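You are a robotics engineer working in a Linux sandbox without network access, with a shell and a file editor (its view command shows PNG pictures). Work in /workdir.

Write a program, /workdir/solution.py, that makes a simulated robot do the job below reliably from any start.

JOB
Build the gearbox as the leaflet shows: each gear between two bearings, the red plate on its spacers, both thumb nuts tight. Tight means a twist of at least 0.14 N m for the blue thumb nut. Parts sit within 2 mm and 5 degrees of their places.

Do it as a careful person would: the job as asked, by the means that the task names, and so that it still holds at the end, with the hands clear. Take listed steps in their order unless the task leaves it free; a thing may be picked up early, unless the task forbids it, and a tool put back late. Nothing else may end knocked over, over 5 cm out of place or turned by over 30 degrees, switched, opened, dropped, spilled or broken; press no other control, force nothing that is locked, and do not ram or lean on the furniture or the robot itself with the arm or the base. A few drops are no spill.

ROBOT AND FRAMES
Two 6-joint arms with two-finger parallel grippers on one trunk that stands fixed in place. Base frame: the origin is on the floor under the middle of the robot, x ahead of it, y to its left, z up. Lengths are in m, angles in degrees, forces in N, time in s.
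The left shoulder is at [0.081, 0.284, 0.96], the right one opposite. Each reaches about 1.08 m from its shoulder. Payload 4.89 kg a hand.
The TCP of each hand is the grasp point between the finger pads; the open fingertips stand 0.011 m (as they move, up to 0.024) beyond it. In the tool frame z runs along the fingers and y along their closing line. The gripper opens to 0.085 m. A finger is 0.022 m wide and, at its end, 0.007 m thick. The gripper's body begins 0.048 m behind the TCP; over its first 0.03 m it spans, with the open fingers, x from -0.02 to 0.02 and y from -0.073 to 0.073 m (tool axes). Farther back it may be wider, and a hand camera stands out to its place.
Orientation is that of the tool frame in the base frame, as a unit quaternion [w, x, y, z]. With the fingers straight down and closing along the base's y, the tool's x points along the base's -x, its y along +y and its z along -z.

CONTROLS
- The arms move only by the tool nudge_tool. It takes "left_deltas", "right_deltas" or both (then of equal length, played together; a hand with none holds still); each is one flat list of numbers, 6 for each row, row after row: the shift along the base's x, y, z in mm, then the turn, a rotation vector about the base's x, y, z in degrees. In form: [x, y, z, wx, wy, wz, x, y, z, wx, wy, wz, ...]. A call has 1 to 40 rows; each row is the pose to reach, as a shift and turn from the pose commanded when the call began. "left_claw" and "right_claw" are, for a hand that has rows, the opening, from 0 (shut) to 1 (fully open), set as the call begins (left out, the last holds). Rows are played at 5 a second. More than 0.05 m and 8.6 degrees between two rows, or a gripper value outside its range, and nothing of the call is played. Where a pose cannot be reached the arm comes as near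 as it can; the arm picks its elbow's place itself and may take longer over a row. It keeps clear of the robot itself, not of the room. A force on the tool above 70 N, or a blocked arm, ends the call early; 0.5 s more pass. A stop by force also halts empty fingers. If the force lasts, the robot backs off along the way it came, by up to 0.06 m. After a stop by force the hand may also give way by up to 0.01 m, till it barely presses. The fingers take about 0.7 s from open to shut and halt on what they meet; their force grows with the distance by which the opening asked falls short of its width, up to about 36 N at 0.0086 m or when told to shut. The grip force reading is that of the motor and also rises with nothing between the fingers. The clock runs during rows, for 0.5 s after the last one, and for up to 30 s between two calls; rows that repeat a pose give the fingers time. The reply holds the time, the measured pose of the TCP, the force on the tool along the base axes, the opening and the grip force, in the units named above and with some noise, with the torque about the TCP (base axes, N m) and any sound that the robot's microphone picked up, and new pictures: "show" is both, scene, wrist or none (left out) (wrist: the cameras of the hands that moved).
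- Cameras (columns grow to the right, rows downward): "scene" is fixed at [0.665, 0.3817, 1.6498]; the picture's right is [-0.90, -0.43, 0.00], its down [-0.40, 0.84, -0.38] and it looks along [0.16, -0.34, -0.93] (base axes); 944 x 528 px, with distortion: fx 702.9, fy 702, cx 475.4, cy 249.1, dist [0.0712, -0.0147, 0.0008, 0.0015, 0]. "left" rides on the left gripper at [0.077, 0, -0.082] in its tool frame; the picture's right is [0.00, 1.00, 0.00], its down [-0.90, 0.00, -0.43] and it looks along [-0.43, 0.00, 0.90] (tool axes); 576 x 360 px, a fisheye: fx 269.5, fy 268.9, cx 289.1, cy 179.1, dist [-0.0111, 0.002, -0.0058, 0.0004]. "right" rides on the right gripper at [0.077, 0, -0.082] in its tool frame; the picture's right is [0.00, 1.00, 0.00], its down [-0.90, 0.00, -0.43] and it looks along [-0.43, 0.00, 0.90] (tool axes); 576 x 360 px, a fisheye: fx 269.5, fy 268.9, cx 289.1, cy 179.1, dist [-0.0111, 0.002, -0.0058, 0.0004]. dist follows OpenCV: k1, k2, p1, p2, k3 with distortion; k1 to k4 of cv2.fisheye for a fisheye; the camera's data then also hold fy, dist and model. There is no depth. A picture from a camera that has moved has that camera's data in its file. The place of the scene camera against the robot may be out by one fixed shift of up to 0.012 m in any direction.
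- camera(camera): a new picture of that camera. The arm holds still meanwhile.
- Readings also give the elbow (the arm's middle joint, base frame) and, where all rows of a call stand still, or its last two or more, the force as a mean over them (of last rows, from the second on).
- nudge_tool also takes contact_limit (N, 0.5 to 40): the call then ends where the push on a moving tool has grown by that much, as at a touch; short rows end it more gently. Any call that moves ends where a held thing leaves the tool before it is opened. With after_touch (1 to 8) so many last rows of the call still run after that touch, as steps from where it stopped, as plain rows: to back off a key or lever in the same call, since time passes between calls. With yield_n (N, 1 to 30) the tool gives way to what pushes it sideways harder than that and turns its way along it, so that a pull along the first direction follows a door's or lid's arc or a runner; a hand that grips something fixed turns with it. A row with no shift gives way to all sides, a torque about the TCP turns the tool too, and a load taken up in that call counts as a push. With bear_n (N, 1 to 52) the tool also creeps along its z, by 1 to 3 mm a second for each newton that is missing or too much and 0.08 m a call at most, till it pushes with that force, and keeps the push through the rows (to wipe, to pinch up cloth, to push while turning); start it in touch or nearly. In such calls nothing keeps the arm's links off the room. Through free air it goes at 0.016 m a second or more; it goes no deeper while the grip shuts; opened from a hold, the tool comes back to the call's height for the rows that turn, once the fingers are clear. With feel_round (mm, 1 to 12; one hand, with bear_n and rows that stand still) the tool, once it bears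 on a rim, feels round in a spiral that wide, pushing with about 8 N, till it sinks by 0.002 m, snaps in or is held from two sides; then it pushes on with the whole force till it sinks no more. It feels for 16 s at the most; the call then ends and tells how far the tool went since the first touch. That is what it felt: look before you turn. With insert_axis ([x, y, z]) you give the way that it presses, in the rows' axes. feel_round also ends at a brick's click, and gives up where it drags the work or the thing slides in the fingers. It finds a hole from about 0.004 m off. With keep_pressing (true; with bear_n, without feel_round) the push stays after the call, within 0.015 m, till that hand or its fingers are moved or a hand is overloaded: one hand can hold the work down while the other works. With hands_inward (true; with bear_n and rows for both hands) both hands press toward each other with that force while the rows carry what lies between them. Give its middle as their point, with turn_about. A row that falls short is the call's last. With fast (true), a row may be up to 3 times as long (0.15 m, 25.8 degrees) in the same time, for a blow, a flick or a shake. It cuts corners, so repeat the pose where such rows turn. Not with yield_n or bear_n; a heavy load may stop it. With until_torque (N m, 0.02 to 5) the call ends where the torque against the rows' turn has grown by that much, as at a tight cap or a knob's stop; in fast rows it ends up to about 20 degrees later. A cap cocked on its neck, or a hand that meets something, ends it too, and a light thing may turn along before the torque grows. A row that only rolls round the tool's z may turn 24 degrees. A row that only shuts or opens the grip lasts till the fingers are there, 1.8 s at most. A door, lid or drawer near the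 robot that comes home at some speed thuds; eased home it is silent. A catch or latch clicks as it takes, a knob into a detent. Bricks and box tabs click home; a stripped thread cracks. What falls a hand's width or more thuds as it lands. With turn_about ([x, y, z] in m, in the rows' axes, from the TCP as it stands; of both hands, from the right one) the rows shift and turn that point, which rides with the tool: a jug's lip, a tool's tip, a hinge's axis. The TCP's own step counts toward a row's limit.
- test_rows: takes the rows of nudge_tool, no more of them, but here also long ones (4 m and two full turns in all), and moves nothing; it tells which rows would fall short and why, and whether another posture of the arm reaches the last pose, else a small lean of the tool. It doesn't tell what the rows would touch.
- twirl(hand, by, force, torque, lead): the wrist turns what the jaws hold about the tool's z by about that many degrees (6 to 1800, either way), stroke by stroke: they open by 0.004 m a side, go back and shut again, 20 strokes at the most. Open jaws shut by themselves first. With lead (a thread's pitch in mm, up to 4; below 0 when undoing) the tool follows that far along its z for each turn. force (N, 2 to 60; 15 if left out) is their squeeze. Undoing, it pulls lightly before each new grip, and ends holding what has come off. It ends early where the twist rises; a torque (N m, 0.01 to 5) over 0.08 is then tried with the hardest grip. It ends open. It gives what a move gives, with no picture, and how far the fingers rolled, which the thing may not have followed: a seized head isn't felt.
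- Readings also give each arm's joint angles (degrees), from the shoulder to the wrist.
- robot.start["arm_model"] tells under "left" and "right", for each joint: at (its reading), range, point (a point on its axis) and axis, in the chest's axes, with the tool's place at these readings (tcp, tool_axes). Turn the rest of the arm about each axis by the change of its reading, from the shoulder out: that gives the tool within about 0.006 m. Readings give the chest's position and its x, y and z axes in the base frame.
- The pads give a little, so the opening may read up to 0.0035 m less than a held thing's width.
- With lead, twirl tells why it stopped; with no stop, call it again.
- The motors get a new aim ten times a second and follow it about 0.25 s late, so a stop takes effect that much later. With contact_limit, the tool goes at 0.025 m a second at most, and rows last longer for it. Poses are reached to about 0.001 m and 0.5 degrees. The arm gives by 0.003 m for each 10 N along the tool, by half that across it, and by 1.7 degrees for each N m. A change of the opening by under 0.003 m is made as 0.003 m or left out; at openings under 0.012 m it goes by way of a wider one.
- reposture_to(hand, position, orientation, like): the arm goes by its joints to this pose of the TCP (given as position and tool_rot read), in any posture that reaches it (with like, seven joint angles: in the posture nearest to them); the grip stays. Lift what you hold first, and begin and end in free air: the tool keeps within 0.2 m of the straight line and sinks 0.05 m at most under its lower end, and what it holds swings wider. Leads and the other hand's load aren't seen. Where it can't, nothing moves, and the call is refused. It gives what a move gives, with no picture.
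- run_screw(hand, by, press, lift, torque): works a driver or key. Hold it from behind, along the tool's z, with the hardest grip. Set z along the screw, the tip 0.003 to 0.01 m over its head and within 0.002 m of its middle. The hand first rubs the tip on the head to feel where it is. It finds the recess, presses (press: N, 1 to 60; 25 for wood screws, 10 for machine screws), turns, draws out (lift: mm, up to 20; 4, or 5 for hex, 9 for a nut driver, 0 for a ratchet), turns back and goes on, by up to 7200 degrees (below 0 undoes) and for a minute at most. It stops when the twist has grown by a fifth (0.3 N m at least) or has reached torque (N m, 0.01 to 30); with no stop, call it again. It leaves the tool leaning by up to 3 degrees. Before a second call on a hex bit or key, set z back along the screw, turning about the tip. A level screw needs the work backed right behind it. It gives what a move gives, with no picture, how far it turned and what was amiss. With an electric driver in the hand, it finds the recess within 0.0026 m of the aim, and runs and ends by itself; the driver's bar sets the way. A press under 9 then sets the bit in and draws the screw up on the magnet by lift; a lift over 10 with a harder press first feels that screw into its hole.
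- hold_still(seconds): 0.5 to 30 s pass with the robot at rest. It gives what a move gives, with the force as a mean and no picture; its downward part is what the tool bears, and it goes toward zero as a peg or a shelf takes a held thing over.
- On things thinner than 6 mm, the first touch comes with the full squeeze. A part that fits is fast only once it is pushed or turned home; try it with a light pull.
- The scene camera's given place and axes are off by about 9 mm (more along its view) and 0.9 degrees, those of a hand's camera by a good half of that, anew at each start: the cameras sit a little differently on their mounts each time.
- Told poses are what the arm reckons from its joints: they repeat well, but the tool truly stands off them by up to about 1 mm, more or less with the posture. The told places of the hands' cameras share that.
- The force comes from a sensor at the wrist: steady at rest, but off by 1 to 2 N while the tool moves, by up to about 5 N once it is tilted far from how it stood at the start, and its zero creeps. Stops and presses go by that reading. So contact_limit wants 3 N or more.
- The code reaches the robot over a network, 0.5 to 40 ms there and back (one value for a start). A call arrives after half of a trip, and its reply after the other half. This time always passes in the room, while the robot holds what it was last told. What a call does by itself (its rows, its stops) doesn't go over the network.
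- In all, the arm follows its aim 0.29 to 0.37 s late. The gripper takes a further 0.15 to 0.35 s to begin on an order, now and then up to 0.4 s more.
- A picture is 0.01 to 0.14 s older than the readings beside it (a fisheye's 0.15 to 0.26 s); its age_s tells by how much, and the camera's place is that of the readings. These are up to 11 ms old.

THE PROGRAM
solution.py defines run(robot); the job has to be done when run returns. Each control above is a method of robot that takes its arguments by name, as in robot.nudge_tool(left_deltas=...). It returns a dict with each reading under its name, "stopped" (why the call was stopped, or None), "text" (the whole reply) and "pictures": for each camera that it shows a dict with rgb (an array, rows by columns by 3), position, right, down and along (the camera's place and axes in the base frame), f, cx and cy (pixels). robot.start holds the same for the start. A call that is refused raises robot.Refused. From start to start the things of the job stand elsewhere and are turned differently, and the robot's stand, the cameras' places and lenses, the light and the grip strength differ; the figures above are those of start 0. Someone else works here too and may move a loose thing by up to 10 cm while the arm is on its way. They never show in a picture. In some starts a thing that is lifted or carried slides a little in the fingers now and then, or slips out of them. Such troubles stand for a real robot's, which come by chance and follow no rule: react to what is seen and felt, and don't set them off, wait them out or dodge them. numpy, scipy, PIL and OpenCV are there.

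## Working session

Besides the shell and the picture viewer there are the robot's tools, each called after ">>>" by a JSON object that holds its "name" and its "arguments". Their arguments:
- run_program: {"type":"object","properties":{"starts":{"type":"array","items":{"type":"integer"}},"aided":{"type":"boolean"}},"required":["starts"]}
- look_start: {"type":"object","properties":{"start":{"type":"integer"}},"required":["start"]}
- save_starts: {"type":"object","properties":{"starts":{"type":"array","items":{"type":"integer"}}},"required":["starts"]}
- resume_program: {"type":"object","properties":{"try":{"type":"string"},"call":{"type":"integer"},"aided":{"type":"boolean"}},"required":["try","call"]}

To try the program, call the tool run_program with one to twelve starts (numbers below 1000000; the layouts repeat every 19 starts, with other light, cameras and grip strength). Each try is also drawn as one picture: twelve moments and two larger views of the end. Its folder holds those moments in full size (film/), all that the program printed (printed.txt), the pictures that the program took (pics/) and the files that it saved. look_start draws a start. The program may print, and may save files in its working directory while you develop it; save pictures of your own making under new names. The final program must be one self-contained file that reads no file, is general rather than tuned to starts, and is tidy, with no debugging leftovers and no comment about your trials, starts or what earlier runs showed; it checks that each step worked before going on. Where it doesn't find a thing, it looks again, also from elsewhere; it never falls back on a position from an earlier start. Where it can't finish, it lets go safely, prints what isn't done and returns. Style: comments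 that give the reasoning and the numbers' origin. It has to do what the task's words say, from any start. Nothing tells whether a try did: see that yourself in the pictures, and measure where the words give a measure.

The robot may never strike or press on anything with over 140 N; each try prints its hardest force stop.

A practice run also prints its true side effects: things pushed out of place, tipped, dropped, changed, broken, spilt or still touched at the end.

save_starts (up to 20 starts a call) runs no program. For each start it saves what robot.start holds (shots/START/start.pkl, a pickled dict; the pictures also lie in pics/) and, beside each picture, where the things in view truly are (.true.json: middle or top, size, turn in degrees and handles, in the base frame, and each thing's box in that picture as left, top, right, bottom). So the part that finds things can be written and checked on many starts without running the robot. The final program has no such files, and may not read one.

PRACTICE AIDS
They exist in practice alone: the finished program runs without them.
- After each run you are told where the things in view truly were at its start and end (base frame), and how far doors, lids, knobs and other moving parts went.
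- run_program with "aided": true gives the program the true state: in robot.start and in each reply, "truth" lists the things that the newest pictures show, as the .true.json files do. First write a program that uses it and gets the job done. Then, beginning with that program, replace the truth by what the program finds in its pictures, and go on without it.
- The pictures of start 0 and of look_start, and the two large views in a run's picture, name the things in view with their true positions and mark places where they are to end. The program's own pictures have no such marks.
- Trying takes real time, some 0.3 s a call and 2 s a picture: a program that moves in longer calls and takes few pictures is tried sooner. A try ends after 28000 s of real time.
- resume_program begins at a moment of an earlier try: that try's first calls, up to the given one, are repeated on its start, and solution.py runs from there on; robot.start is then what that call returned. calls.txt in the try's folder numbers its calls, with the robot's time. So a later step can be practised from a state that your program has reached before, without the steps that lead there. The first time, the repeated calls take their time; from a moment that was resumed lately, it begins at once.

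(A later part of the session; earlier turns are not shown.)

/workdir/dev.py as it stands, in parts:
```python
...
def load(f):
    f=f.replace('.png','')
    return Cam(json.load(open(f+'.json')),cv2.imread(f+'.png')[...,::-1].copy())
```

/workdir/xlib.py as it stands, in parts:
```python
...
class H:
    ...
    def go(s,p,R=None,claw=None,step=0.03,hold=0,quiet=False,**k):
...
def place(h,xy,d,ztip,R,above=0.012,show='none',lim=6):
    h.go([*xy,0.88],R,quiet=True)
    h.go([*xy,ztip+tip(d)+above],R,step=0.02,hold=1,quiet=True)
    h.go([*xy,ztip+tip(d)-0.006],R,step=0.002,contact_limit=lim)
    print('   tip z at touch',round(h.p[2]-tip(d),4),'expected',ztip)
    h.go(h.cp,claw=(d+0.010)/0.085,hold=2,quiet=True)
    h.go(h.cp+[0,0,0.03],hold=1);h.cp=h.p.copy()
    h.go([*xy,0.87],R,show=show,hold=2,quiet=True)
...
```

```bash
cd /workdir
mkdir -p src; cat > build.sh <<'E'
#!/bin/bash
cd /workdir; cat src/*.py > main.py; python3 -c "import main"
E
chmod +x build.sh
cat > src/00_head.py <<'E'
"""Build the gearbox in the leaflet's order: lower bearings, gears, upper bearings,
spacers, red plate, thumb nuts.

Each hand first calibrates its own camera on the base plate.  Every part is then found
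by fitting its outline to close-up pictures, gripped in a way that a reach and clearance
model allows, checked in the hand, and let down until it is felt to be home.
Lengths are in metres and angles in radians unless a name says otherwise.
"""
import itertools

import cv2
import numpy as np
from scipy import ndimage
from scipy.optimize import least_squares
from scipy.spatial.transform import Rotation

MM = 0.001
DEG = np.pi / 180
UP = np.array([0.0, 0.0, 1.0])


class Trouble(Exception):
    """A step did not work out; the text says how."""


# ---------------------------------------------------------------- geometry

DOWN = np.diag([-1.0, 1.0, -1.0])  # fingers straight down, camera towards the robot


def unit(v):
    return v / np.maximum(np.linalg.norm(v, axis=-1, keepdims=True), 1e-12)


def turn(vector):
    """Rotation matrix of a rotation vector (or a stack of them)."""
    return Rotation.from_rotvec(vector).as_matrix()


def turn_between(a, b):
    """Rotation vector that takes orientation a to orientation b."""
    return Rotation.from_matrix(b @ a.T).as_rotvec()


def heading(angle):
    return np.stack([np.cos(angle), np.sin(angle), np.zeros_like(angle)], -1)


def wrap(angle):
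    return (angle + np.pi) % (2 * np.pi) - np.pi


def swing_to(axis):
    """Rotation vector of the shortest turn from the vertical to this axis."""
    return unit(np.cross(UP, axis)) * np.arccos(np.clip(axis[2], -1, 1))


def tool_frame(yaw, swing=(0.0, 0.0, 0.0)):
    return turn(swing) @ turn(UP * yaw) @ DOWN


def yaw_and_swing(frame):
    swing = swing_to(-frame[:, 2])
    flat = turn(-swing) @ frame @ DOWN
    return np.arctan2(flat[1, 0], flat[0, 0]), swing


E
cat > src/30_arm.py <<'E'
# ---------------------------------------------------------------- one arm

CAMERA_AT = np.array([0.077, 0.0, -0.082])  # in the tool frame, as given
CAMERA_AXES = np.array([[0.0, 1.0, 0.0], [-0.9023, 0.0, -0.4311], [-0.4311, 0.0, 0.9023]]).T
FULL_OPENING = 0.085


def tip_reach(opening):
    """How far the fingertips stand beyond the TCP: they swing on a linkage (touched on a table)."""
    return np.interp(opening, [0.0, 0.012, 0.025, 0.038, 0.051, 0.064, 0.085],
                     [0.0244, 0.0245, 0.024, 0.0229, 0.0208, 0.018, 0.0111])


class Arm:
    """Moves one hand to absolute poses, knows what it can reach and takes its pictures."""

    def __init__(self, robot, name):
        self.robot, self.name = robot, name
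        self.side = 1 if name == "left" else -1
        self.mount = np.zeros(6)  # the camera's shift and turn on its mount, once calibrated
        self._measure_links(robot.start)
        self._read(robot.start)
        self._resync()

    def _measure_links(self, start):
        model = start["arm_model"][self.name]
        point, axis = np.array(model["point"]), np.array(model["axis"])
        across = axis[1]

        def flat(v):
            return np.linalg.norm(v - (v @ across) * across)

        self.shoulder = point[0] + start["chest position"]
        self.stretch = flat(point[3] - point[1]) + flat(point[4] - point[3])
        self.offset = (point[5] - point[0]) @ across
        self.wrist_link = abs((point[6] - point[5]) @ axis[5])
        self.hand_length = abs((np.array(model["tcp"]) - point[5]) @ axis[6])

    def _read(self, reply):
        w, x, y, z = reply[self.name + "_tool_rot"]
        self.place = np.array(reply[self.name + "_position"])
        self.frame = Rotation.from_quat([x, y, z, w]).as_matrix()
        self.force = np.array(reply[self.name + "_ft_force"])
        self.torque = np.array(reply[self.name + "_wrist_torque"])
        self.opening = reply[self.name + "_finger_gap"]
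        self.reply = reply

    def _resync(self):
        self.aim, self.aim_frame = self.place.copy(), self.frame.copy()

    def posture(self, place, frame):
        """Shoulder pan, wrist roll, spare reach and the wrist's joints for (stacks of) poses."""
        along = frame[..., 2]
        outer = place - self.hand_length * along
        rel = outer - self.shoulder
        pan = (np.arctan2(rel[..., 1], rel[..., 0])
               - np.arcsin(self.offset / np.hypot(rel[..., 0], rel[..., 1])))
        across = heading(pan + np.pi / 2)
        link = unit(np.cross(along, across))
        inner = outer - self.wrist_link * link
        forearm = inner - self.offset * across
        spare = self.stretch - np.linalg.norm(forearm - self.shoulder, axis=-1)
        spare = np.where(np.abs(np.sum(along * across, -1)) < 0.94, spare, -1.0)  # wrist singularity
        roll = np.arctan2(np.sum(frame[..., 1] * link, -1), -np.sum(frame[..., 0] * link, -1))
        return pan, -roll, spare, np.stack([outer, inner, forearm], -2)

    def reaches(self, place, frame, margin=0.008):
        """The margin keeps the elbow bent; the roll joint ends at 175 degrees."""
        _, roll, spare, _ = self.posture(place, frame)
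        return (spare > margin) & (np.abs(roll) < 165 * DEG)

    def _unwound(self, place, frame):
        """Yaw and swing, with the yaw counted the way that the roll joint has to go."""
        pan, roll, _, _ = self.posture(place, frame)
        yaw, swing = yaw_and_swing(frame)
        return pan + roll + wrap(yaw - pan - roll), swing

    def _leg(self, start, end, step):
        """Poses from start to end, eased at both ends and within a row's limits."""
        (yaw0, swing0), (yaw1, swing1) = self._unwound(*start), self._unwound(*end)
        angle = np.linalg.norm(swing1 - swing0) + abs(yaw1 - yaw0)
        count = int(max(1, np.ceil(np.linalg.norm(end[0] - start[0]) / step - 1e-6),
                        np.ceil(angle / (8.3 * DEG))))
        speeds = np.r_[0.5, np.ones(count - 1), 0.5] if count > 2 and step > 0.01 else np.ones(count)
        return [(start[0] + s * (end[0] - start[0]),
                 tool_frame(yaw0 + s * (yaw1 - yaw0), swing0 + s * (swing1 - swing0)))
                for s in np.cumsum(speeds) / speeds.sum()]

    def play(self, poses, opening=None, **options):
        """Play poses as the rows of one call.  Returns why it stopped, or None."""
        rows = [np.r_[(p - self.aim) / MM, turn_between(self.aim_frame, f) / DEG] for p, f in poses]
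        options[self.name + "_deltas"] = [float(v) for v in np.ravel(rows)]
        if opening is not None:
            options[self.name + "_claw"] = float(np.clip(opening / FULL_OPENING, 0, 1))
        self._read(self.robot.nudge_tool(**options))
        self.aim, self.aim_frame = poses[-1]
        # A stop or a pose out of reach leaves the commanded pose near where the tool is.
        off = np.linalg.norm(self.place - self.aim) - 0.3 * MM * np.linalg.norm(self.force)
        if (self.reply["stopped"] or off > 2 * MM
                or np.linalg.norm(turn_between(self.frame, self.aim_frame)) > 1.5 * DEG):
            self._resync()
        return self.reply["stopped"]

    def move(self, *stops, step=0.045, settle=0, opening=None, **options):
        """Go through (place, frame) stops in straight legs, in as few calls as the limits allow."""
        poses, last = [], (self.aim, self.aim_frame)
        for stop in stops:
            poses += [last] * bool(poses) + self._leg(last, stop, step)
            last = stop
        poses += [last] * settle
        while poses:
            turns = [np.linalg.norm(turn_between(self.aim_frame, f)) for _, f in poses[:40]]
            count = next((i for i, t in enumerate(turns) if t > 168 * DEG), len(turns))
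            now, poses = poses[:count], poses[count:]
            stopped = self.play(now, opening, **{k: v for k, v in options.items()
                                                 if k != "show" or not poses})
            opening = None
            if stopped:
                return stopped
        return None

    def shift(self, by, **options):
        return self.move((self.aim + by, self.aim_frame), **options)

    def grip(self, opening, **options):
        self.shift(np.zeros(3), opening=opening, settle=1, **options)

    def look(self, *stops, **options):
        """Go there and take a picture; two still rows let it catch up with the readings."""
        stopped = self.move(*(stops or [(self.aim, self.aim_frame)]), settle=2, show="wrist", **options)
        if stopped:
            raise Trouble(f"the {self.name} arm was stopped on its way: {stopped}")
        return View(self.reply["pictures"][self.name], self)


E
cat > src/10_view.py <<'E'
class View:
    def __init__(self, picture, arm):
        self.picture=picture


E
./build.sh; python3 - <<'E'
import pickle,numpy as np,main as m
from xlib import q2R
class Rb: pass
for i in range(19):
    rb=Rb();rb.start=pickle.load(open(f'shots/{i}/start.pkl','rb'))
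    for n in('left','right'):
        a=m.Arm(rb,n);p=rb.start['pictures'][n]
        if i<5 or i==18:
            pan,roll,sp,_=a.posture(a.place,a.frame)
            print(n,np.round([a.stretch,a.offset,a.wrist_link,a.hand_length],4),np.round([pan/m.DEG,roll/m.DEG,sp],2),rb.start[n+'_joint angles'][::6],np.round(a.frame.T@(p['position']-a.place)*1e3,1),np.round(a.frame.T@p['along'],3),p['f'],p['cx'],p['cy'],p['rgb'].shape)
print(np.round(a.posture(a.place,m.tool_frame(1.0))[1]/m.DEG), a.posture(a.place,a.frame)[0]/m.DEG)
E
```

```text
left [ 0.817 -0.134  0.1    0.242] [ 8.63 -8.63  0.27] [-8.6, -8.6] [ 77.1  -0.1 -82.2] [-0.43  -0.     0.903] 269.5 289.1 179.1 (360, 576, 3)
right [0.8169 0.134  0.1    0.242 ] [ 17.29 -17.41   0.27] [17.3, 17.3] [ 77.4  -0.6 -81.8] [-0.429  0.     0.903] 269.5 289.1 179.1 (360, 576, 3)
left [ 0.817 -0.134  0.1    0.242] [ 3.92 -3.92  0.27] [-3.9, -3.9] [ 77.3   0.1 -81.9] [-0.43   0.001  0.903] 269.5 289.1 179.1 (360, 576, 3)
right [0.817  0.1339 0.1001 0.2421] [ 3.87 -3.87  0.19] [3.9, 3.8] [ 77.3   0.9 -81.6] [-0.43   0.001  0.903] 269.5 289.1 179.1 (360, 576, 3)
left [ 0.817 -0.134  0.1    0.242] [ 12.19 -12.19   0.22] [-12.2, -12.2] [ 77.   -0.1 -82.2] [-0.43   0.     0.903] 269.5 289.1 179.1 (360, 576, 3)
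right [0.8171 0.134  0.1    0.242 ] [ 7.02 -7.02  0.22] [7.0, 7.0] [ 77.7   0.  -81.7] [-0.43  -0.     0.903] 269.5 289.1 179.1 (360, 576, 3)
left [ 0.8171 -0.134   0.1001  0.242 ] [ 6.58 -6.58  0.35] [-6.6, -6.6] [ 76.5   0.1 -82.3] [-0.43   0.     0.903] 269.5 289.1 179.1 (360, 576, 3)
right [0.817 0.134 0.1   0.242] [ 4.07 -4.19  0.21] [4.1, 4.2] [ 75.8  -0.3 -81.9] [-0.429  0.001  0.903] 269.5 289.1 179.1 (360, 576, 3)
left [ 0.817  -0.134   0.1001  0.242 ] [ 0.74 -0.74  0.24] [-0.7, -0.7] [ 76.9   0.  -82.4] [-0.43   0.001  0.903] 269.5 289.1 179.1 (360, 576, 3)
right [0.817  0.134  0.1001 0.2421] [ 12.22 -12.22   0.25] [12.2, 12.2] [ 76.6  -0.7 -81.8] [-0.43   0.001  0.903] 269.5 289.1 179.1 (360, 576, 3)
left [ 0.817  -0.134   0.1001  0.2421] [ 8.27 -8.27  0.29] [-8.3, -8.3] [ 77.1   0.5 -81.8] [-0.429  0.     0.903] 269.5 289.1 179.1 (360, 576, 3)
right [0.8171 0.134  0.1    0.242 ] [ 20.1  -20.1    0.22] [20.1, 20.1] [ 77.3   1.1 -82.2] [-0.429 -0.     0.903] 269.5 289.1 179.1 (360, 576, 3)
37.0 20.102849164542405
```

```bash
cd /workdir; cat > src/10_view.py <<'E'
class View:
    def __init__(self, picture, arm):
        self.rec=dict(picture=picture,hand=arm.name,place=arm.place.copy(),frame=arm.frame.copy(),opening=arm.opening,truth=arm.reply.get('truth'))


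E
./build.sh; cp main.py collect_main.py; cat > solution.py <<'E'
import sys,pickle,time; sys.path.insert(0,'/workdir')
from collect_main import *
def viewpoint(arm,target,yaw,tilt=0,dist=0.17,slant=25*DEG,rel=True):
    ray=np.array([-np.sin(slant),0,np.cos(slant)])
    pan=arm.posture(target,DOWN)[0]
    for t in np.arange(tilt,45,6):
        f=tool_frame(yaw+pan*rel,np.cross(UP,-heading(pan))*t*DEG)
        p=target-f@(CAMERA_AT+dist*ray)
        p[2]=max(p[2],0.835+0.05*abs(f[2,1]))
        if arm.reaches(p,f,0.012): return p,f
def run(robot):
    t0=time.time()
    A={n:Arm(robot,n) for n in('left','right')};LOG=[]
    T={(t['name'],tuple(t['centre'])):t for t in robot.start['truth']};T=list(T.values())
    top=np.array([t for t in T if 'top plate' in t['name']][0]['centre'])
    board=top+[0.085,0,0];board[2]=0.748;base=board+[0.035,0,0.008]
    def look(a,tag,pose):
        v=a.look(pose);v.rec['tag']=tag;LOG.append(v.rec)
        e=np.linalg.norm(a.place-pose[0])
        if e>0.0015: print(tag,'short',e)
    for n in('right','left'):
        a=A[n];s=a.side
        a.move((a.aim,a.aim_frame),opening=0.085) if a.opening<0.08 else None
        if n=='right': look(a,'overview',(np.array([0.72,-0.03,1.02]),DOWN))
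        look(a,'survey',viewpoint(a,board+[0,s*0.17,0],0,dist=0.29,slant=12*DEG,rel=False))
        look(a,'cal',viewpoint(a,base,-s*90*DEG,slant=20*DEG,rel=False))
        look(a,'cal',viewpoint(a,base,0,tilt=24,rel=False))
        look(a,'cal',viewpoint(a,base,s*90*DEG,slant=20*DEG,rel=False))
        if n=='right': look(a,'plate',viewpoint(a,top,90*DEG,dist=0.18,slant=20*DEG,rel=False))
        k=1;seen=set()
        for t in sorted(T,key=lambda t:t['centre'][1]*s):
            nm=t['name'];c=np.array(t['centre'])
            if (c[1]>board[1])!=(s>0) or 'gearbox' in nm: continue
            if 'bearing' in nm or 'nut' in nm:
                if nm in seen: continue
                seen.add(nm);ys=[k*45]
            else: ys=[k*45,-k*45];k=-k
            for y in ys: look(a,(nm,t['centre']),viewpoint(a,c,y*DEG))
        a.move((np.array([0.52,board[1]+s*0.3,1.03]),DOWN))
    pickle.dump((T,board,LOG),open('log.pkl','wb'))
    print('real',time.time()-t0,len(LOG))
E
```

```text
(no output)
```

>>> {"name": "run_program", "arguments": {"starts": [2,4,7,18], "aided": true}}

```text
start 2: the program ran to its end; ended at 78 s after 27 calls; force stops 0; side effects: none; picture: runs/008_start2/film.png
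truly, at the start (base frame, m): small sealed bearing middle [0.82, 0.259, 0.752], turned 2.0 degrees; small sealed bearing middle [0.84, 0.21, 0.752], turned -90.0 degrees; small gear middle [0.925, 0.275, 0.767], turned -90.0 degrees; small sealed bearing middle [0.781, 0.27, 0.752], turned 22.0 degrees; small sealed bearing middle [0.765, 0.21, 0.752], turned -90.0 degrees; medium gear middle [0.931, 0.192, 0.764], turned 156.0 degrees; large sealed bearing middle [0.832, -0.122, 0.752], turned -157.0 degrees; large sealed bearing middle [0.84, -0.175, 0.752], turned -90.0 degrees; large gear middle [0.925, -0.12, 0.767], turned -90.0 degrees; gearbox top plate middle [0.755, 0.05, 0.76], turned -90.0 degrees; spacer sleeve middle [1.002, -0.014, 0.754], turned -11.0 degrees; spacer sleeve middle [0.883, -0.182, 0.762], turned 43.0 degrees; blue thumb nut middle [0.958, 0.09, 0.755], turned -90.0 degrees; blue thumb nut middle [0.958, 0.01, 0.755], turned -90.0 degrees
truly, at the end (base frame, m): small sealed bearing middle [0.82, 0.259, 0.752], turned 2.0 degrees; small sealed bearing middle [0.84, 0.21, 0.752], turned -90.0 degrees; small gear middle [0.925, 0.275, 0.767], turned -90.0 degrees; small sealed bearing middle [0.781, 0.27, 0.752], turned 22.0 degrees; small sealed bearing middle [0.765, 0.21, 0.752], turned -90.0 degrees; medium gear middle [0.931, 0.192, 0.764], turned 156.0 degrees; large sealed bearing middle [0.832, -0.122, 0.752], turned -157.0 degrees; large sealed bearing middle [0.84, -0.175, 0.752], turned -90.0 degrees; large gear middle [0.925, -0.12, 0.767], turned -90.0 degrees; gearbox top plate middle [0.755, 0.05, 0.76], turned -90.0 degrees; spacer sleeve middle [1.002, -0.014, 0.754], turned -11.0 degrees; spacer sleeve middle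 [0.883, -0.182, 0.762], turned 43.0 degrees; blue thumb nut middle [0.958, 0.09, 0.755], turned -90.0 degrees; blue thumb nut middle [0.958, 0.01, 0.755], turned -90.0 degrees
real 80.81794619560242 24

start 4: the program ran to its end; ended at 78 s after 27 calls; force stops 0; side effects: none; picture: runs/008_start4/film.png
truly, at the start (base frame, m): small sealed bearing middle [0.79, 0.225, 0.752], turned -90.0 degrees; small sealed bearing middle [0.784, 0.153, 0.752], turned -128.0 degrees; small gear middle [0.89, 0.207, 0.761], turned -39.0 degrees; small sealed bearing middle [0.715, 0.225, 0.752], turned -90.0 degrees; small sealed bearing middle [0.715, 0.16, 0.752], turned -90.0 degrees; medium gear middle [0.875, 0.155, 0.767], turned -90.0 degrees; large sealed bearing middle [0.79, -0.155, 0.752], turned -90.0 degrees; large sealed bearing middle [0.791, -0.212, 0.752], turned -168.0 degrees; large gear middle [0.875, -0.17, 0.767], turned -90.0 degrees; gearbox top plate middle [0.705, 0.0, 0.76], turned -90.0 degrees; spacer sleeve middle [0.688, -0.295, 0.746], turned 178.0 degrees; spacer sleeve middle [0.722, -0.118, 0.762], turned 117.0 degrees; blue thumb nut middle [0.908, 0.04, 0.755], turned -90.0 degrees; blue thumb nut middle [0.908, -0.04, 0.755], turned -90.0 degrees; gearbox kit board middle [0.79, 0.0, 0.751], turned -90.0 degrees; gearbox base plate middle [0.825, 0.0, 0.777], turned -90.0 degrees
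truly, at the end (base frame, m): small sealed bearing middle [0.79, 0.225, 0.752], turned -90.0 degrees; small sealed bearing middle [0.784, 0.153, 0.752], turned -128.0 degrees; small gear middle [0.89, 0.207, 0.761], turned -39.0 degrees; small sealed bearing middle [0.715, 0.225, 0.752], turned -90.0 degrees; small sealed bearing middle [0.715, 0.16, 0.752], turned -90.0 degrees; medium gear middle [0.875, 0.155, 0.767], turned -90.0 degrees; large sealed bearing middle [0.79, -0.155, 0.752], turned -90.0 degrees; large sealed bearing middle [0.791, -0.212, 0.752], turned -168.0 degrees; large gear middle [0.875, -0.17, 0.767], turned -90.0 degrees; gearbox top plate middle [0.705, 0.0, 0.76], turned -90.0 degrees; spacer sleeve middle [0.688, -0.295, 0.746], turned 178.0 degrees; spacer sleeve middle [0.722, -0.118, 0.762], turned 117.0 degrees; blue thumb nut middle [0.908, 0.04, 0.755], turned -90.0 degrees; blue thumb nut middle [0.908, -0.04, 0.755], turned -90.0 degrees
real 81.4640998840332 24

start 7: the program ran to its end; ended at 79 s after 27 calls; force stops 0; side effects: none; picture: runs/008_start7/film.png
truly, at the start (base frame, m): small sealed bearing middle [0.79, 0.225, 0.752], turned -90.0 degrees; small sealed bearing middle [0.777, 0.143, 0.752], turned 63.0 degrees; small gear middle [0.875, 0.225, 0.767], turned -90.0 degrees; small sealed bearing middle [0.727, 0.225, 0.752], turned 108.0 degrees; small sealed bearing middle [0.715, 0.16, 0.752], turned -90.0 degrees; medium gear middle [0.875, 0.155, 0.767], turned -90.0 degrees; large sealed bearing middle [0.79, -0.155, 0.752], turned -90.0 degrees; large sealed bearing middle [0.79, -0.225, 0.752], turned -90.0 degrees; large gear middle [0.866, -0.149, 0.764], turned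 -145.0 degrees; gearbox top plate middle [0.705, 0.0, 0.76], turned -90.0 degrees; spacer sleeve middle [0.625, 0.089, 0.746], turned 98.0 degrees; spacer sleeve middle [0.953, -0.035, 0.754], turned 86.0 degrees; blue thumb nut middle [0.908, 0.04, 0.755], turned -90.0 degrees; blue thumb nut middle [0.908, -0.04, 0.755], turned -90.0 degrees
truly, at the end (base frame, m): small sealed bearing middle [0.79, 0.225, 0.752], turned -90.0 degrees; small sealed bearing middle [0.777, 0.143, 0.752], turned 63.0 degrees; small gear middle [0.875, 0.225, 0.767], turned -90.0 degrees; small sealed bearing middle [0.727, 0.225, 0.752], turned 108.0 degrees; small sealed bearing middle [0.715, 0.16, 0.752], turned -90.0 degrees; medium gear middle [0.875, 0.155, 0.767], turned -90.0 degrees; large sealed bearing middle [0.79, -0.155, 0.752], turned -90.0 degrees; large sealed bearing middle [0.79, -0.225, 0.752], turned -90.0 degrees; large gear middle [0.866, -0.149, 0.764], turned -145.0 degrees; gearbox top plate middle [0.705, 0.0, 0.76], turned -90.0 degrees; spacer sleeve middle [0.625, 0.089, 0.746], turned 98.0 degrees; spacer sleeve middle [0.953, -0.035, 0.754], turned 86.0 degrees; blue thumb nut middle [0.908, 0.04, 0.755], turned -90.0 degrees; blue thumb nut middle [0.908, -0.04, 0.755], turned -90.0 degrees
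real 80.80103754997253 24

start 18: the program ran to its end; ended at 80 s after 27 calls; force stops 0; side effects: none; picture: runs/008_start18/film.png
truly, at the start (base frame, m): small sealed bearing middle [0.79, 0.275, 0.752], turned -90.0 degrees; small sealed bearing middle [0.79, 0.223, 0.752], turned 54.0 degrees; small gear middle [0.897, 0.302, 0.761], turned -31.0 degrees; small sealed bearing middle [0.715, 0.275, 0.752], turned -90.0 degrees; small sealed bearing middle [0.715, 0.21, 0.752], turned -90.0 degrees; medium gear middle [0.875, 0.205, 0.767], turned -90.0 degrees; large sealed bearing middle [0.79, -0.105, 0.752], turned -90.0 degrees; large sealed bearing middle [0.79, -0.175, 0.752], turned -90.0 degrees; large gear middle [0.897, -0.132, 0.764], turned -170.0 degrees; gearbox top plate middle [0.705, 0.05, 0.76], turned -90.0 degrees; spacer sleeve middle [0.653, -0.082, 0.762], turned 165.0 degrees; spacer sleeve middle [0.912, -0.061, 0.762], turned -135.0 degrees; blue thumb nut middle [0.908, 0.09, 0.755], turned -90.0 degrees; blue thumb nut middle [0.895, 0.026, 0.755], turned -87.0 degrees; gearbox kit board middle [0.79, 0.05, 0.751], turned -90.0 degrees; gearbox base plate middle [0.825, 0.05, 0.777], turned -90.0 degrees
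truly, at the end (base frame, m): small sealed bearing middle [0.79, 0.275, 0.752], turned -90.0 degrees; small sealed bearing middle [0.79, 0.223, 0.752], turned 54.0 degrees; small gear middle [0.897, 0.302, 0.761], turned -31.0 degrees; small sealed bearing middle [0.715, 0.275, 0.752], turned -90.0 degrees; small sealed bearing middle [0.715, 0.21, 0.752], turned -90.0 degrees; medium gear middle [0.875, 0.205, 0.767], turned -90.0 degrees; large sealed bearing middle [0.79, -0.105, 0.752], turned -90.0 degrees; large sealed bearing middle [0.79, -0.175, 0.752], turned -90.0 degrees; large gear middle [0.897, -0.132, 0.764], turned -170.0 degrees; gearbox top plate middle [0.705, 0.05, 0.76], turned -90.0 degrees; spacer sleeve middle [0.653, -0.082, 0.762], turned 165.0 degrees; spacer sleeve middle [0.912, -0.061, 0.762], turned -135.0 degrees; blue thumb nut middle [0.908, 0.09, 0.755], turned -90.0 degrees; blue thumb nut middle [0.895, 0.026, 0.755], turned -87.0 degrees
real 79.00592851638794 24
```

```bash
cd /workdir; tail -n 3 runs/0{08,09,10,11}*/printed.txt; ls -l --time-style=full-iso runs/0{08,09,10,11}*/{solution.py,log.pkl}
```

```text
==> runs/008_start18/printed.txt <==
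real 79.00592851638794 24

==> runs/008_start2/printed.txt <==
real 80.81794619560242 24

==> runs/008_start4/printed.txt <==
real 81.4640998840332 24

==> runs/008_start7/printed.txt <==
real 80.80103754997253 24
-rw-r--r-- 1 agent agent 15005246 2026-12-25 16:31:29.287874208 +0000 runs/008_start18/log.pkl
-rw-r--r-- 1 agent agent     2151 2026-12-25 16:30:09.089876577 +0000 runs/008_start18/solution.py
-rw-r--r-- 1 agent agent 15004983 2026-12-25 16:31:31.091874274 +0000 runs/008_start2/log.pkl
-rw-r--r-- 1 agent agent     2151 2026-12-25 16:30:08.804830254 +0000 runs/008_start2/solution.py
-rw-r--r-- 1 agent agent 15005246 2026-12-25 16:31:32.135874312 +0000 runs/008_start4/log.pkl
-rw-r--r-- 1 agent agent     2151 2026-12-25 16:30:09.735871300 +0000 runs/008_start4/solution.py
-rw-r--r-- 1 agent agent 15004989 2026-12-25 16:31:31.077897491 +0000 runs/008_start7/log.pkl
-rw-r--r-- 1 agent agent     2151 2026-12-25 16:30:08.928635037 +0000 runs/008_start7/solution.pytail: cannot open 'runs/009*/printed.txt' for reading: No such file or directory
tail: cannot open 'runs/010*/printed.txt' for reading: No such file or directory
tail: cannot open 'runs/011*/printed.txt' for reading: No such file or directory
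ls: cannot access 'runs/009*/solution.py': No such file or directory
ls: cannot access 'runs/009*/log.pkl': No such file or directory
ls: cannot access 'runs/010*/solution.py': No such file or directory
ls: cannot access 'runs/010*/log.pkl': No such file or directory
ls: cannot access 'runs/011*/solution.py': No such file or directory
ls: cannot access 'runs/011*/log.pkl': No such file or directory
```

```bash
cd /workdir; ls; cat build.sh; wc -l src/*; cat src/00_head.py src/10_view.py src/30_arm.py
```

```text
__pycache__
build.sh
cal1.pkl
cal1.py
cal1b.py
cal2.py
cal3.py
collect_main.py
dev.py
main.py
mont.py
pics
runs
shots
solution.py
src
start0
t1.py
v
xlib.py
#!/bin/bash
cd /workdir; cat src/*.py > main.py; python3 -c "import main"
  67 src/00_head.py
   5 src/10_view.py
 135 src/30_arm.py
 207 total
"""Build the gearbox in the leaflet's order: lower bearings, gears, upper bearings,
spacers, red plate, thumb nuts.

Each hand first calibrates its own camera on the base plate.  Every part is then found
by fitting its outline to close-up pictures, gripped in a way that a reach and clearance
model allows, checked in the hand, and let down until it is felt to be home.
Lengths are in metres and angles in radians unless a name says otherwise.
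"""
import itertools

import cv2
import numpy as np
from scipy import ndimage
from scipy.optimize import least_squares
from scipy.spatial.transform import Rotation

MM = 0.001
DEG = np.pi / 180
UP = np.array([0.0, 0.0, 1.0])


class Trouble(Exception):
    """A step did not work out; the text says how."""


# ---------------------------------------------------------------- geometry

DOWN = np.diag([-1.0, 1.0, -1.0])  # fingers straight down, camera towards the robot


def unit(v):
    return v / np.maximum(np.linalg.norm(v, axis=-1, keepdims=True), 1e-12)


def turn(vector):
    """Rotation matrix of a rotation vector (or a stack of them)."""
    return Rotation.from_rotvec(vector).as_matrix()


def turn_between(a, b):
    """Rotation vector that takes orientation a to orientation b."""
    return Rotation.from_matrix(b @ a.T).as_rotvec()


def heading(angle):
    return np.stack([np.cos(angle), np.sin(angle), np.zeros_like(angle)], -1)


def wrap(angle):
    return (angle + np.pi) % (2 * np.pi) - np.pi


def swing_to(axis):
    """Rotation vector of the shortest turn from the vertical to this axis."""
    return unit(np.cross(UP, axis)) * np.arccos(np.clip(axis[2], -1, 1))


def tool_frame(yaw, swing=(0.0, 0.0, 0.0)):
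    return turn(swing) @ turn(UP * yaw) @ DOWN


def yaw_and_swing(frame):
    swing = swing_to(-frame[:, 2])
    flat = turn(-swing) @ frame @ DOWN
    return np.arctan2(flat[1, 0], flat[0, 0]), swing


class View:
    def __init__(self, picture, arm):
        self.rec=dict(picture=picture,hand=arm.name,place=arm.place.copy(),frame=arm.frame.copy(),opening=arm.opening,truth=arm.reply.get('truth'))


# ---------------------------------------------------------------- one arm

CAMERA_AT = np.array([0.077, 0.0, -0.082])  # in the tool frame, as given
CAMERA_AXES = np.array([[0.0, 1.0, 0.0], [-0.9023, 0.0, -0.4311], [-0.4311, 0.0, 0.9023]]).T
FULL_OPENING = 0.085


def tip_reach(opening):
    """How far the fingertips stand beyond the TCP: they swing on a linkage (touched on a table)."""
    return np.interp(opening, [0.0, 0.012, 0.025, 0.038, 0.051, 0.064, 0.085],
                     [0.0244, 0.0245, 0.024, 0.0229, 0.0208, 0.018, 0.0111])


class Arm:
    """Moves one hand to absolute poses, knows what it can reach and takes its pictures."""

    def __init__(self, robot, name):
        self.robot, self.name = robot, name
        self.side = 1 if name == "left" else -1
        self.mount = np.zeros(6)  # the camera's shift and turn on its mount, once calibrated
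        self._measure_links(robot.start)
        self._read(robot.start)
        self._resync()

    def _measure_links(self, start):
        model = start["arm_model"][self.name]
        point, axis = np.array(model["point"]), np.array(model["axis"])
        across = axis[1]

        def flat(v):
            return np.linalg.norm(v - (v @ across) * across)

        self.shoulder = point[0] + start["chest position"]
        self.stretch = flat(point[3] - point[1]) + flat(point[4] - point[3])
        self.offset = (point[5] - point[0]) @ across
        self.wrist_link = abs((point[6] - point[5]) @ axis[5])
        self.hand_length = abs((np.array(model["tcp"]) - point[5]) @ axis[6])

    def _read(self, reply):
        w, x, y, z = reply[self.name + "_tool_rot"]
        self.place = np.array(reply[self.name + "_position"])
        self.frame = Rotation.from_quat([x, y, z, w]).as_matrix()
        self.force = np.array(reply[self.name + "_ft_force"])
        self.torque = np.array(reply[self.name + "_wrist_torque"])
        self.opening = reply[self.name + "_finger_gap"]
        self.reply = reply

    def _resync(self):
        self.aim, self.aim_frame = self.place.copy(), self.frame.copy()

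    def posture(self, place, frame):
        """Shoulder pan, wrist roll, spare reach and the wrist's joints for (stacks of) poses."""
        along = frame[..., 2]
        outer = place - self.hand_length * along
        rel = outer - self.shoulder
        pan = (np.arctan2(rel[..., 1], rel[..., 0])
               - np.arcsin(self.offset / np.hypot(rel[..., 0], rel[..., 1])))
        across = heading(pan + np.pi / 2)
        link = unit(np.cross(along, across))
        inner = outer - self.wrist_link * link
        forearm = inner - self.offset * across
        spare = self.stretch - np.linalg.norm(forearm - self.shoulder, axis=-1)
        spare = np.where(np.abs(np.sum(along * across, -1)) < 0.94, spare, -1.0)  # wrist singularity
        roll = np.arctan2(np.sum(frame[..., 1] * link, -1), -np.sum(frame[..., 0] * link, -1))
        return pan, -roll, spare, np.stack([outer, inner, forearm], -2)

    def reaches(self, place, frame, margin=0.008):
        """The margin keeps the elbow bent; the roll joint ends at 175 degrees."""
        _, roll, spare, _ = self.posture(place, frame)
        return (spare > margin) & (np.abs(roll) < 165 * DEG)

    def _unwound(self, place, frame):
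        """Yaw and swing, with the yaw counted the way that the roll joint has to go."""
        pan, roll, _, _ = self.posture(place, frame)
        yaw, swing = yaw_and_swing(frame)
        return pan + roll + wrap(yaw - pan - roll), swing

    def _leg(self, start, end, step):
        """Poses from start to end, eased at both ends and within a row's limits."""
        (yaw0, swing0), (yaw1, swing1) = self._unwound(*start), self._unwound(*end)
        angle = np.linalg.norm(swing1 - swing0) + abs(yaw1 - yaw0)
        count = int(max(1, np.ceil(np.linalg.norm(end[0] - start[0]) / step - 1e-6),
                        np.ceil(angle / (8.3 * DEG))))
        speeds = np.r_[0.5, np.ones(count - 1), 0.5] if count > 2 and step > 0.01 else np.ones(count)
        return [(start[0] + s * (end[0] - start[0]),
                 tool_frame(yaw0 + s * (yaw1 - yaw0), swing0 + s * (swing1 - swing0)))
                for s in np.cumsum(speeds) / speeds.sum()]

    def play(self, poses, opening=None, **options):
        """Play poses as the rows of one call.  Returns why it stopped, or None."""
        rows = [np.r_[(p - self.aim) / MM, turn_between(self.aim_frame, f) / DEG] for p, f in poses]
        options[self.name + "_deltas"] = [float(v) for v in np.ravel(rows)]
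        if opening is not None:
            options[self.name + "_claw"] = float(np.clip(opening / FULL_OPENING, 0, 1))
        self._read(self.robot.nudge_tool(**options))
        self.aim, self.aim_frame = poses[-1]
        # A stop or a pose out of reach leaves the commanded pose near where the tool is.
        off = np.linalg.norm(self.place - self.aim) - 0.3 * MM * np.linalg.norm(self.force)
        if (self.reply["stopped"] or off > 2 * MM
                or np.linalg.norm(turn_between(self.frame, self.aim_frame)) > 1.5 * DEG):
            self._resync()
        return self.reply["stopped"]

    def move(self, *stops, step=0.045, settle=0, opening=None, **options):
        """Go through (place, frame) stops in straight legs, in as few calls as the limits allow."""
        poses, last = [], (self.aim, self.aim_frame)
        for stop in stops:
            poses += [last] * bool(poses) + self._leg(last, stop, step)
            last = stop
        poses += [last] * settle
        while poses:
            turns = [np.linalg.norm(turn_between(self.aim_frame, f)) for _, f in poses[:40]]
            count = next((i for i, t in enumerate(turns) if t > 168 * DEG), len(turns))
            now, poses = poses[:count], poses[count:]
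            stopped = self.play(now, opening, **{k: v for k, v in options.items()
                                                 if k != "show" or not poses})
            opening = None
            if stopped:
                return stopped
        return None

    def shift(self, by, **options):
        return self.move((self.aim + by, self.aim_frame), **options)

    def grip(self, opening, **options):
        self.shift(np.zeros(3), opening=opening, settle=1, **options)

    def look(self, *stops, **options):
        """Go there and take a picture; two still rows let it catch up with the readings."""
        stopped = self.move(*(stops or [(self.aim, self.aim_frame)]), settle=2, show="wrist", **options)
        if stopped:
            raise Trouble(f"the {self.name} arm was stopped on its way: {stopped}")
        return View(self.reply["pictures"][self.name], self)
```

```bash
cd /workdir; cat solution.py; cat dev.py; cat mont.py; ls runs; ls runs/008_start2 runs/008_start2/pics | head -60
```

```text
import sys,pickle,time; sys.path.insert(0,'/workdir')
from collect_main import *
def viewpoint(arm,target,yaw,tilt=0,dist=0.17,slant=25*DEG,rel=True):
    ray=np.array([-np.sin(slant),0,np.cos(slant)])
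    pan=arm.posture(target,DOWN)[0]
    for t in np.arange(tilt,45,6):
        f=tool_frame(yaw+pan*rel,np.cross(UP,-heading(pan))*t*DEG)
        p=target-f@(CAMERA_AT+dist*ray)
        p[2]=max(p[2],0.835+0.05*abs(f[2,1]))
        if arm.reaches(p,f,0.012): return p,f
def run(robot):
    t0=time.time()
    A={n:Arm(robot,n) for n in('left','right')};LOG=[]
    T={(t['name'],tuple(t['centre'])):t for t in robot.start['truth']};T=list(T.values())
    top=np.array([t for t in T if 'top plate' in t['name']][0]['centre'])
    board=top+[0.085,0,0];board[2]=0.748;base=board+[0.035,0,0.008]
    def look(a,tag,pose):
        v=a.look(pose);v.rec['tag']=tag;LOG.append(v.rec)
        e=np.linalg.norm(a.place-pose[0])
        if e>0.0015: print(tag,'short',e)
    for n in('right','left'):
        a=A[n];s=a.side
        a.move((a.aim,a.aim_frame),opening=0.085) if a.opening<0.08 else None
        if n=='right': look(a,'overview',(np.array([0.72,-0.03,1.02]),DOWN))
        look(a,'survey',viewpoint(a,board+[0,s*0.17,0],0,dist=0.29,slant=12*DEG,rel=False))
        look(a,'cal',viewpoint(a,base,-s*90*DEG,slant=20*DEG,rel=False))
        look(a,'cal',viewpoint(a,base,0,tilt=24,rel=False))
        look(a,'cal',viewpoint(a,base,s*90*DEG,slant=20*DEG,rel=False))
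        if n=='right': look(a,'plate',viewpoint(a,top,90*DEG,dist=0.18,slant=20*DEG,rel=False))
        k=1;seen=set()
        for t in sorted(T,key=lambda t:t['centre'][1]*s):
            nm=t['name'];c=np.array(t['centre'])
            if (c[1]>board[1])!=(s>0) or 'gearbox' in nm: continue
            if 'bearing' in nm or 'nut' in nm:
                if nm in seen: continue
                seen.add(nm);ys=[k*45]
            else: ys=[k*45,-k*45];k=-k
            for y in ys: look(a,(nm,t['centre']),viewpoint(a,c,y*DEG))
        a.move((np.array([0.52,board[1]+s*0.3,1.03]),DOWN))
    pickle.dump((T,board,LOG),open('log.pkl','wb'))
    print('real',time.time()-t0,len(LOG))
import json,cv2,numpy as np
from scipy.spatial.transform import Rotation as Rot
class Cam:
    def __init__(s,d,rgb=None):
        s.d=d;s.rgb=rgb
        s.p=np.array(d['position'],float);M=np.array([d['right'],d['down'],d['along']],float).T
        u,_,vt=np.linalg.svd(M);s.R=u@vt
        s.f=np.array([d['f'],d.get('fy',d['f'])]);s.c=np.array([d['cx'],d['cy']]);s.k=np.array(d['dist']);s.fish=d['model']=='fisheye'
    def proj(s,P):
        q=(np.asarray(P,float)-s.p)@s.R
        x,y,z=q[...,0],q[...,1],q[...,2];k=s.k
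        if s.fish:
            r=np.hypot(x,y)+1e-12;t=np.arctan2(r,z);t2=t*t
            g=t*(1+t2*(k[0]+t2*(k[1]+t2*(k[2]+t2*k[3]))))/r
            u,v=x*g,y*g
        else:
            x=x/z;y=y/z;r2=x*x+y*y;g=1+r2*(k[0]+r2*(k[1]+r2*k[4]))
            u=x*g+2*k[2]*x*y+k[3]*(r2+2*x*x);v=y*g+k[2]*(r2+2*y*y)+2*k[3]*x*y
        return np.stack([u,v],-1)*s.f+s.c
    def top(s,c,z,half,res):
        xs=c[0]-np.arange(-half[0],half[0]+1e-9,res);ys=c[1]-np.arange(-half[1],half[1]+1e-9,res)
        X,Y=np.meshgrid(xs,ys,indexing='ij')
        uv=s.proj(np.stack([X,Y,np.full_like(X,z)],-1)).astype(np.float32)
        return cv2.remap(s.rgb,uv[...,0],uv[...,1],cv2.INTER_CUBIC)
def load(f):
    f=f.replace('.png','')
    return Cam(json.load(open(f+'.json')),cv2.imread(f+'.png')[...,::-1].copy())
import sys,cv2,numpy as np,glob
out=sys.argv[1];sc=float(sys.argv[2]);nc=int(sys.argv[3]);fs=sys.argv[4:]
ims=[]
for f in fs:
    im=cv2.resize(cv2.imread(f),None,fx=sc,fy=sc,interpolation=cv2.INTER_CUBIC)
    cv2.putText(im,f.split('/')[-1],(4,14),0,0.5,(0,255,255),1);ims.append(im)
h=max(i.shape[0] for i in ims);w=max(i.shape[1] for i in ims)
ims=[cv2.copyMakeBorder(i,0,h-i.shape[0],0,w-i.shape[1],0) for i in ims]
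while len(ims)%nc: ims.append(np.zeros_like(ims[0]))
cv2.imwrite(out,np.vstack([np.hstack(ims[i:i+nc]) for i in range(0,len(ims),nc)]))
002_start1
003_start1
004_start1
005_start1
006_start1
007_start1
008_start18
008_start2
008_start4
008_start7
runs/008_start2:
calls.txt
film
film.png
log.pkl
pics
printed.txt
solution.py

runs/008_start2/pics:
000_left.json
000_left.png
000_right.json
000_right.png
000_scene.json
000_scene.png
001_right.json
001_right.png
002_right.json
002_right.png
003_right.json
003_right.png
005_right.json
005_right.png
006_right.json
006_right.png
009_right.json
009_right.png
011_right.json
011_right.png
012_right.json
012_right.png
013_right.json
013_right.png
015_right.json
015_right.png
016_right.json
016_right.png
018_right.json
018_right.png
019_right.json
019_right.png
020_right.json
020_right.png
023_left.json
023_left.png
025_left.json
025_left.png
026_left.json
026_left.png
028_left.json
028_left.png
029_left.json
029_left.png
031_left.json
031_left.png
032_left.json
032_left.png
034_left.json
034_left.png
```

```bash
cd /workdir; python3 mont.py v/m008_18.png 0.7 5 runs/008_start18/pics/0[0-9][1-9]_*.png runs/008_start18/pics/0[1-9]0_*.png; cat runs/008_start18/printed.txt
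```

```text
real 79.00592851638794 24
```

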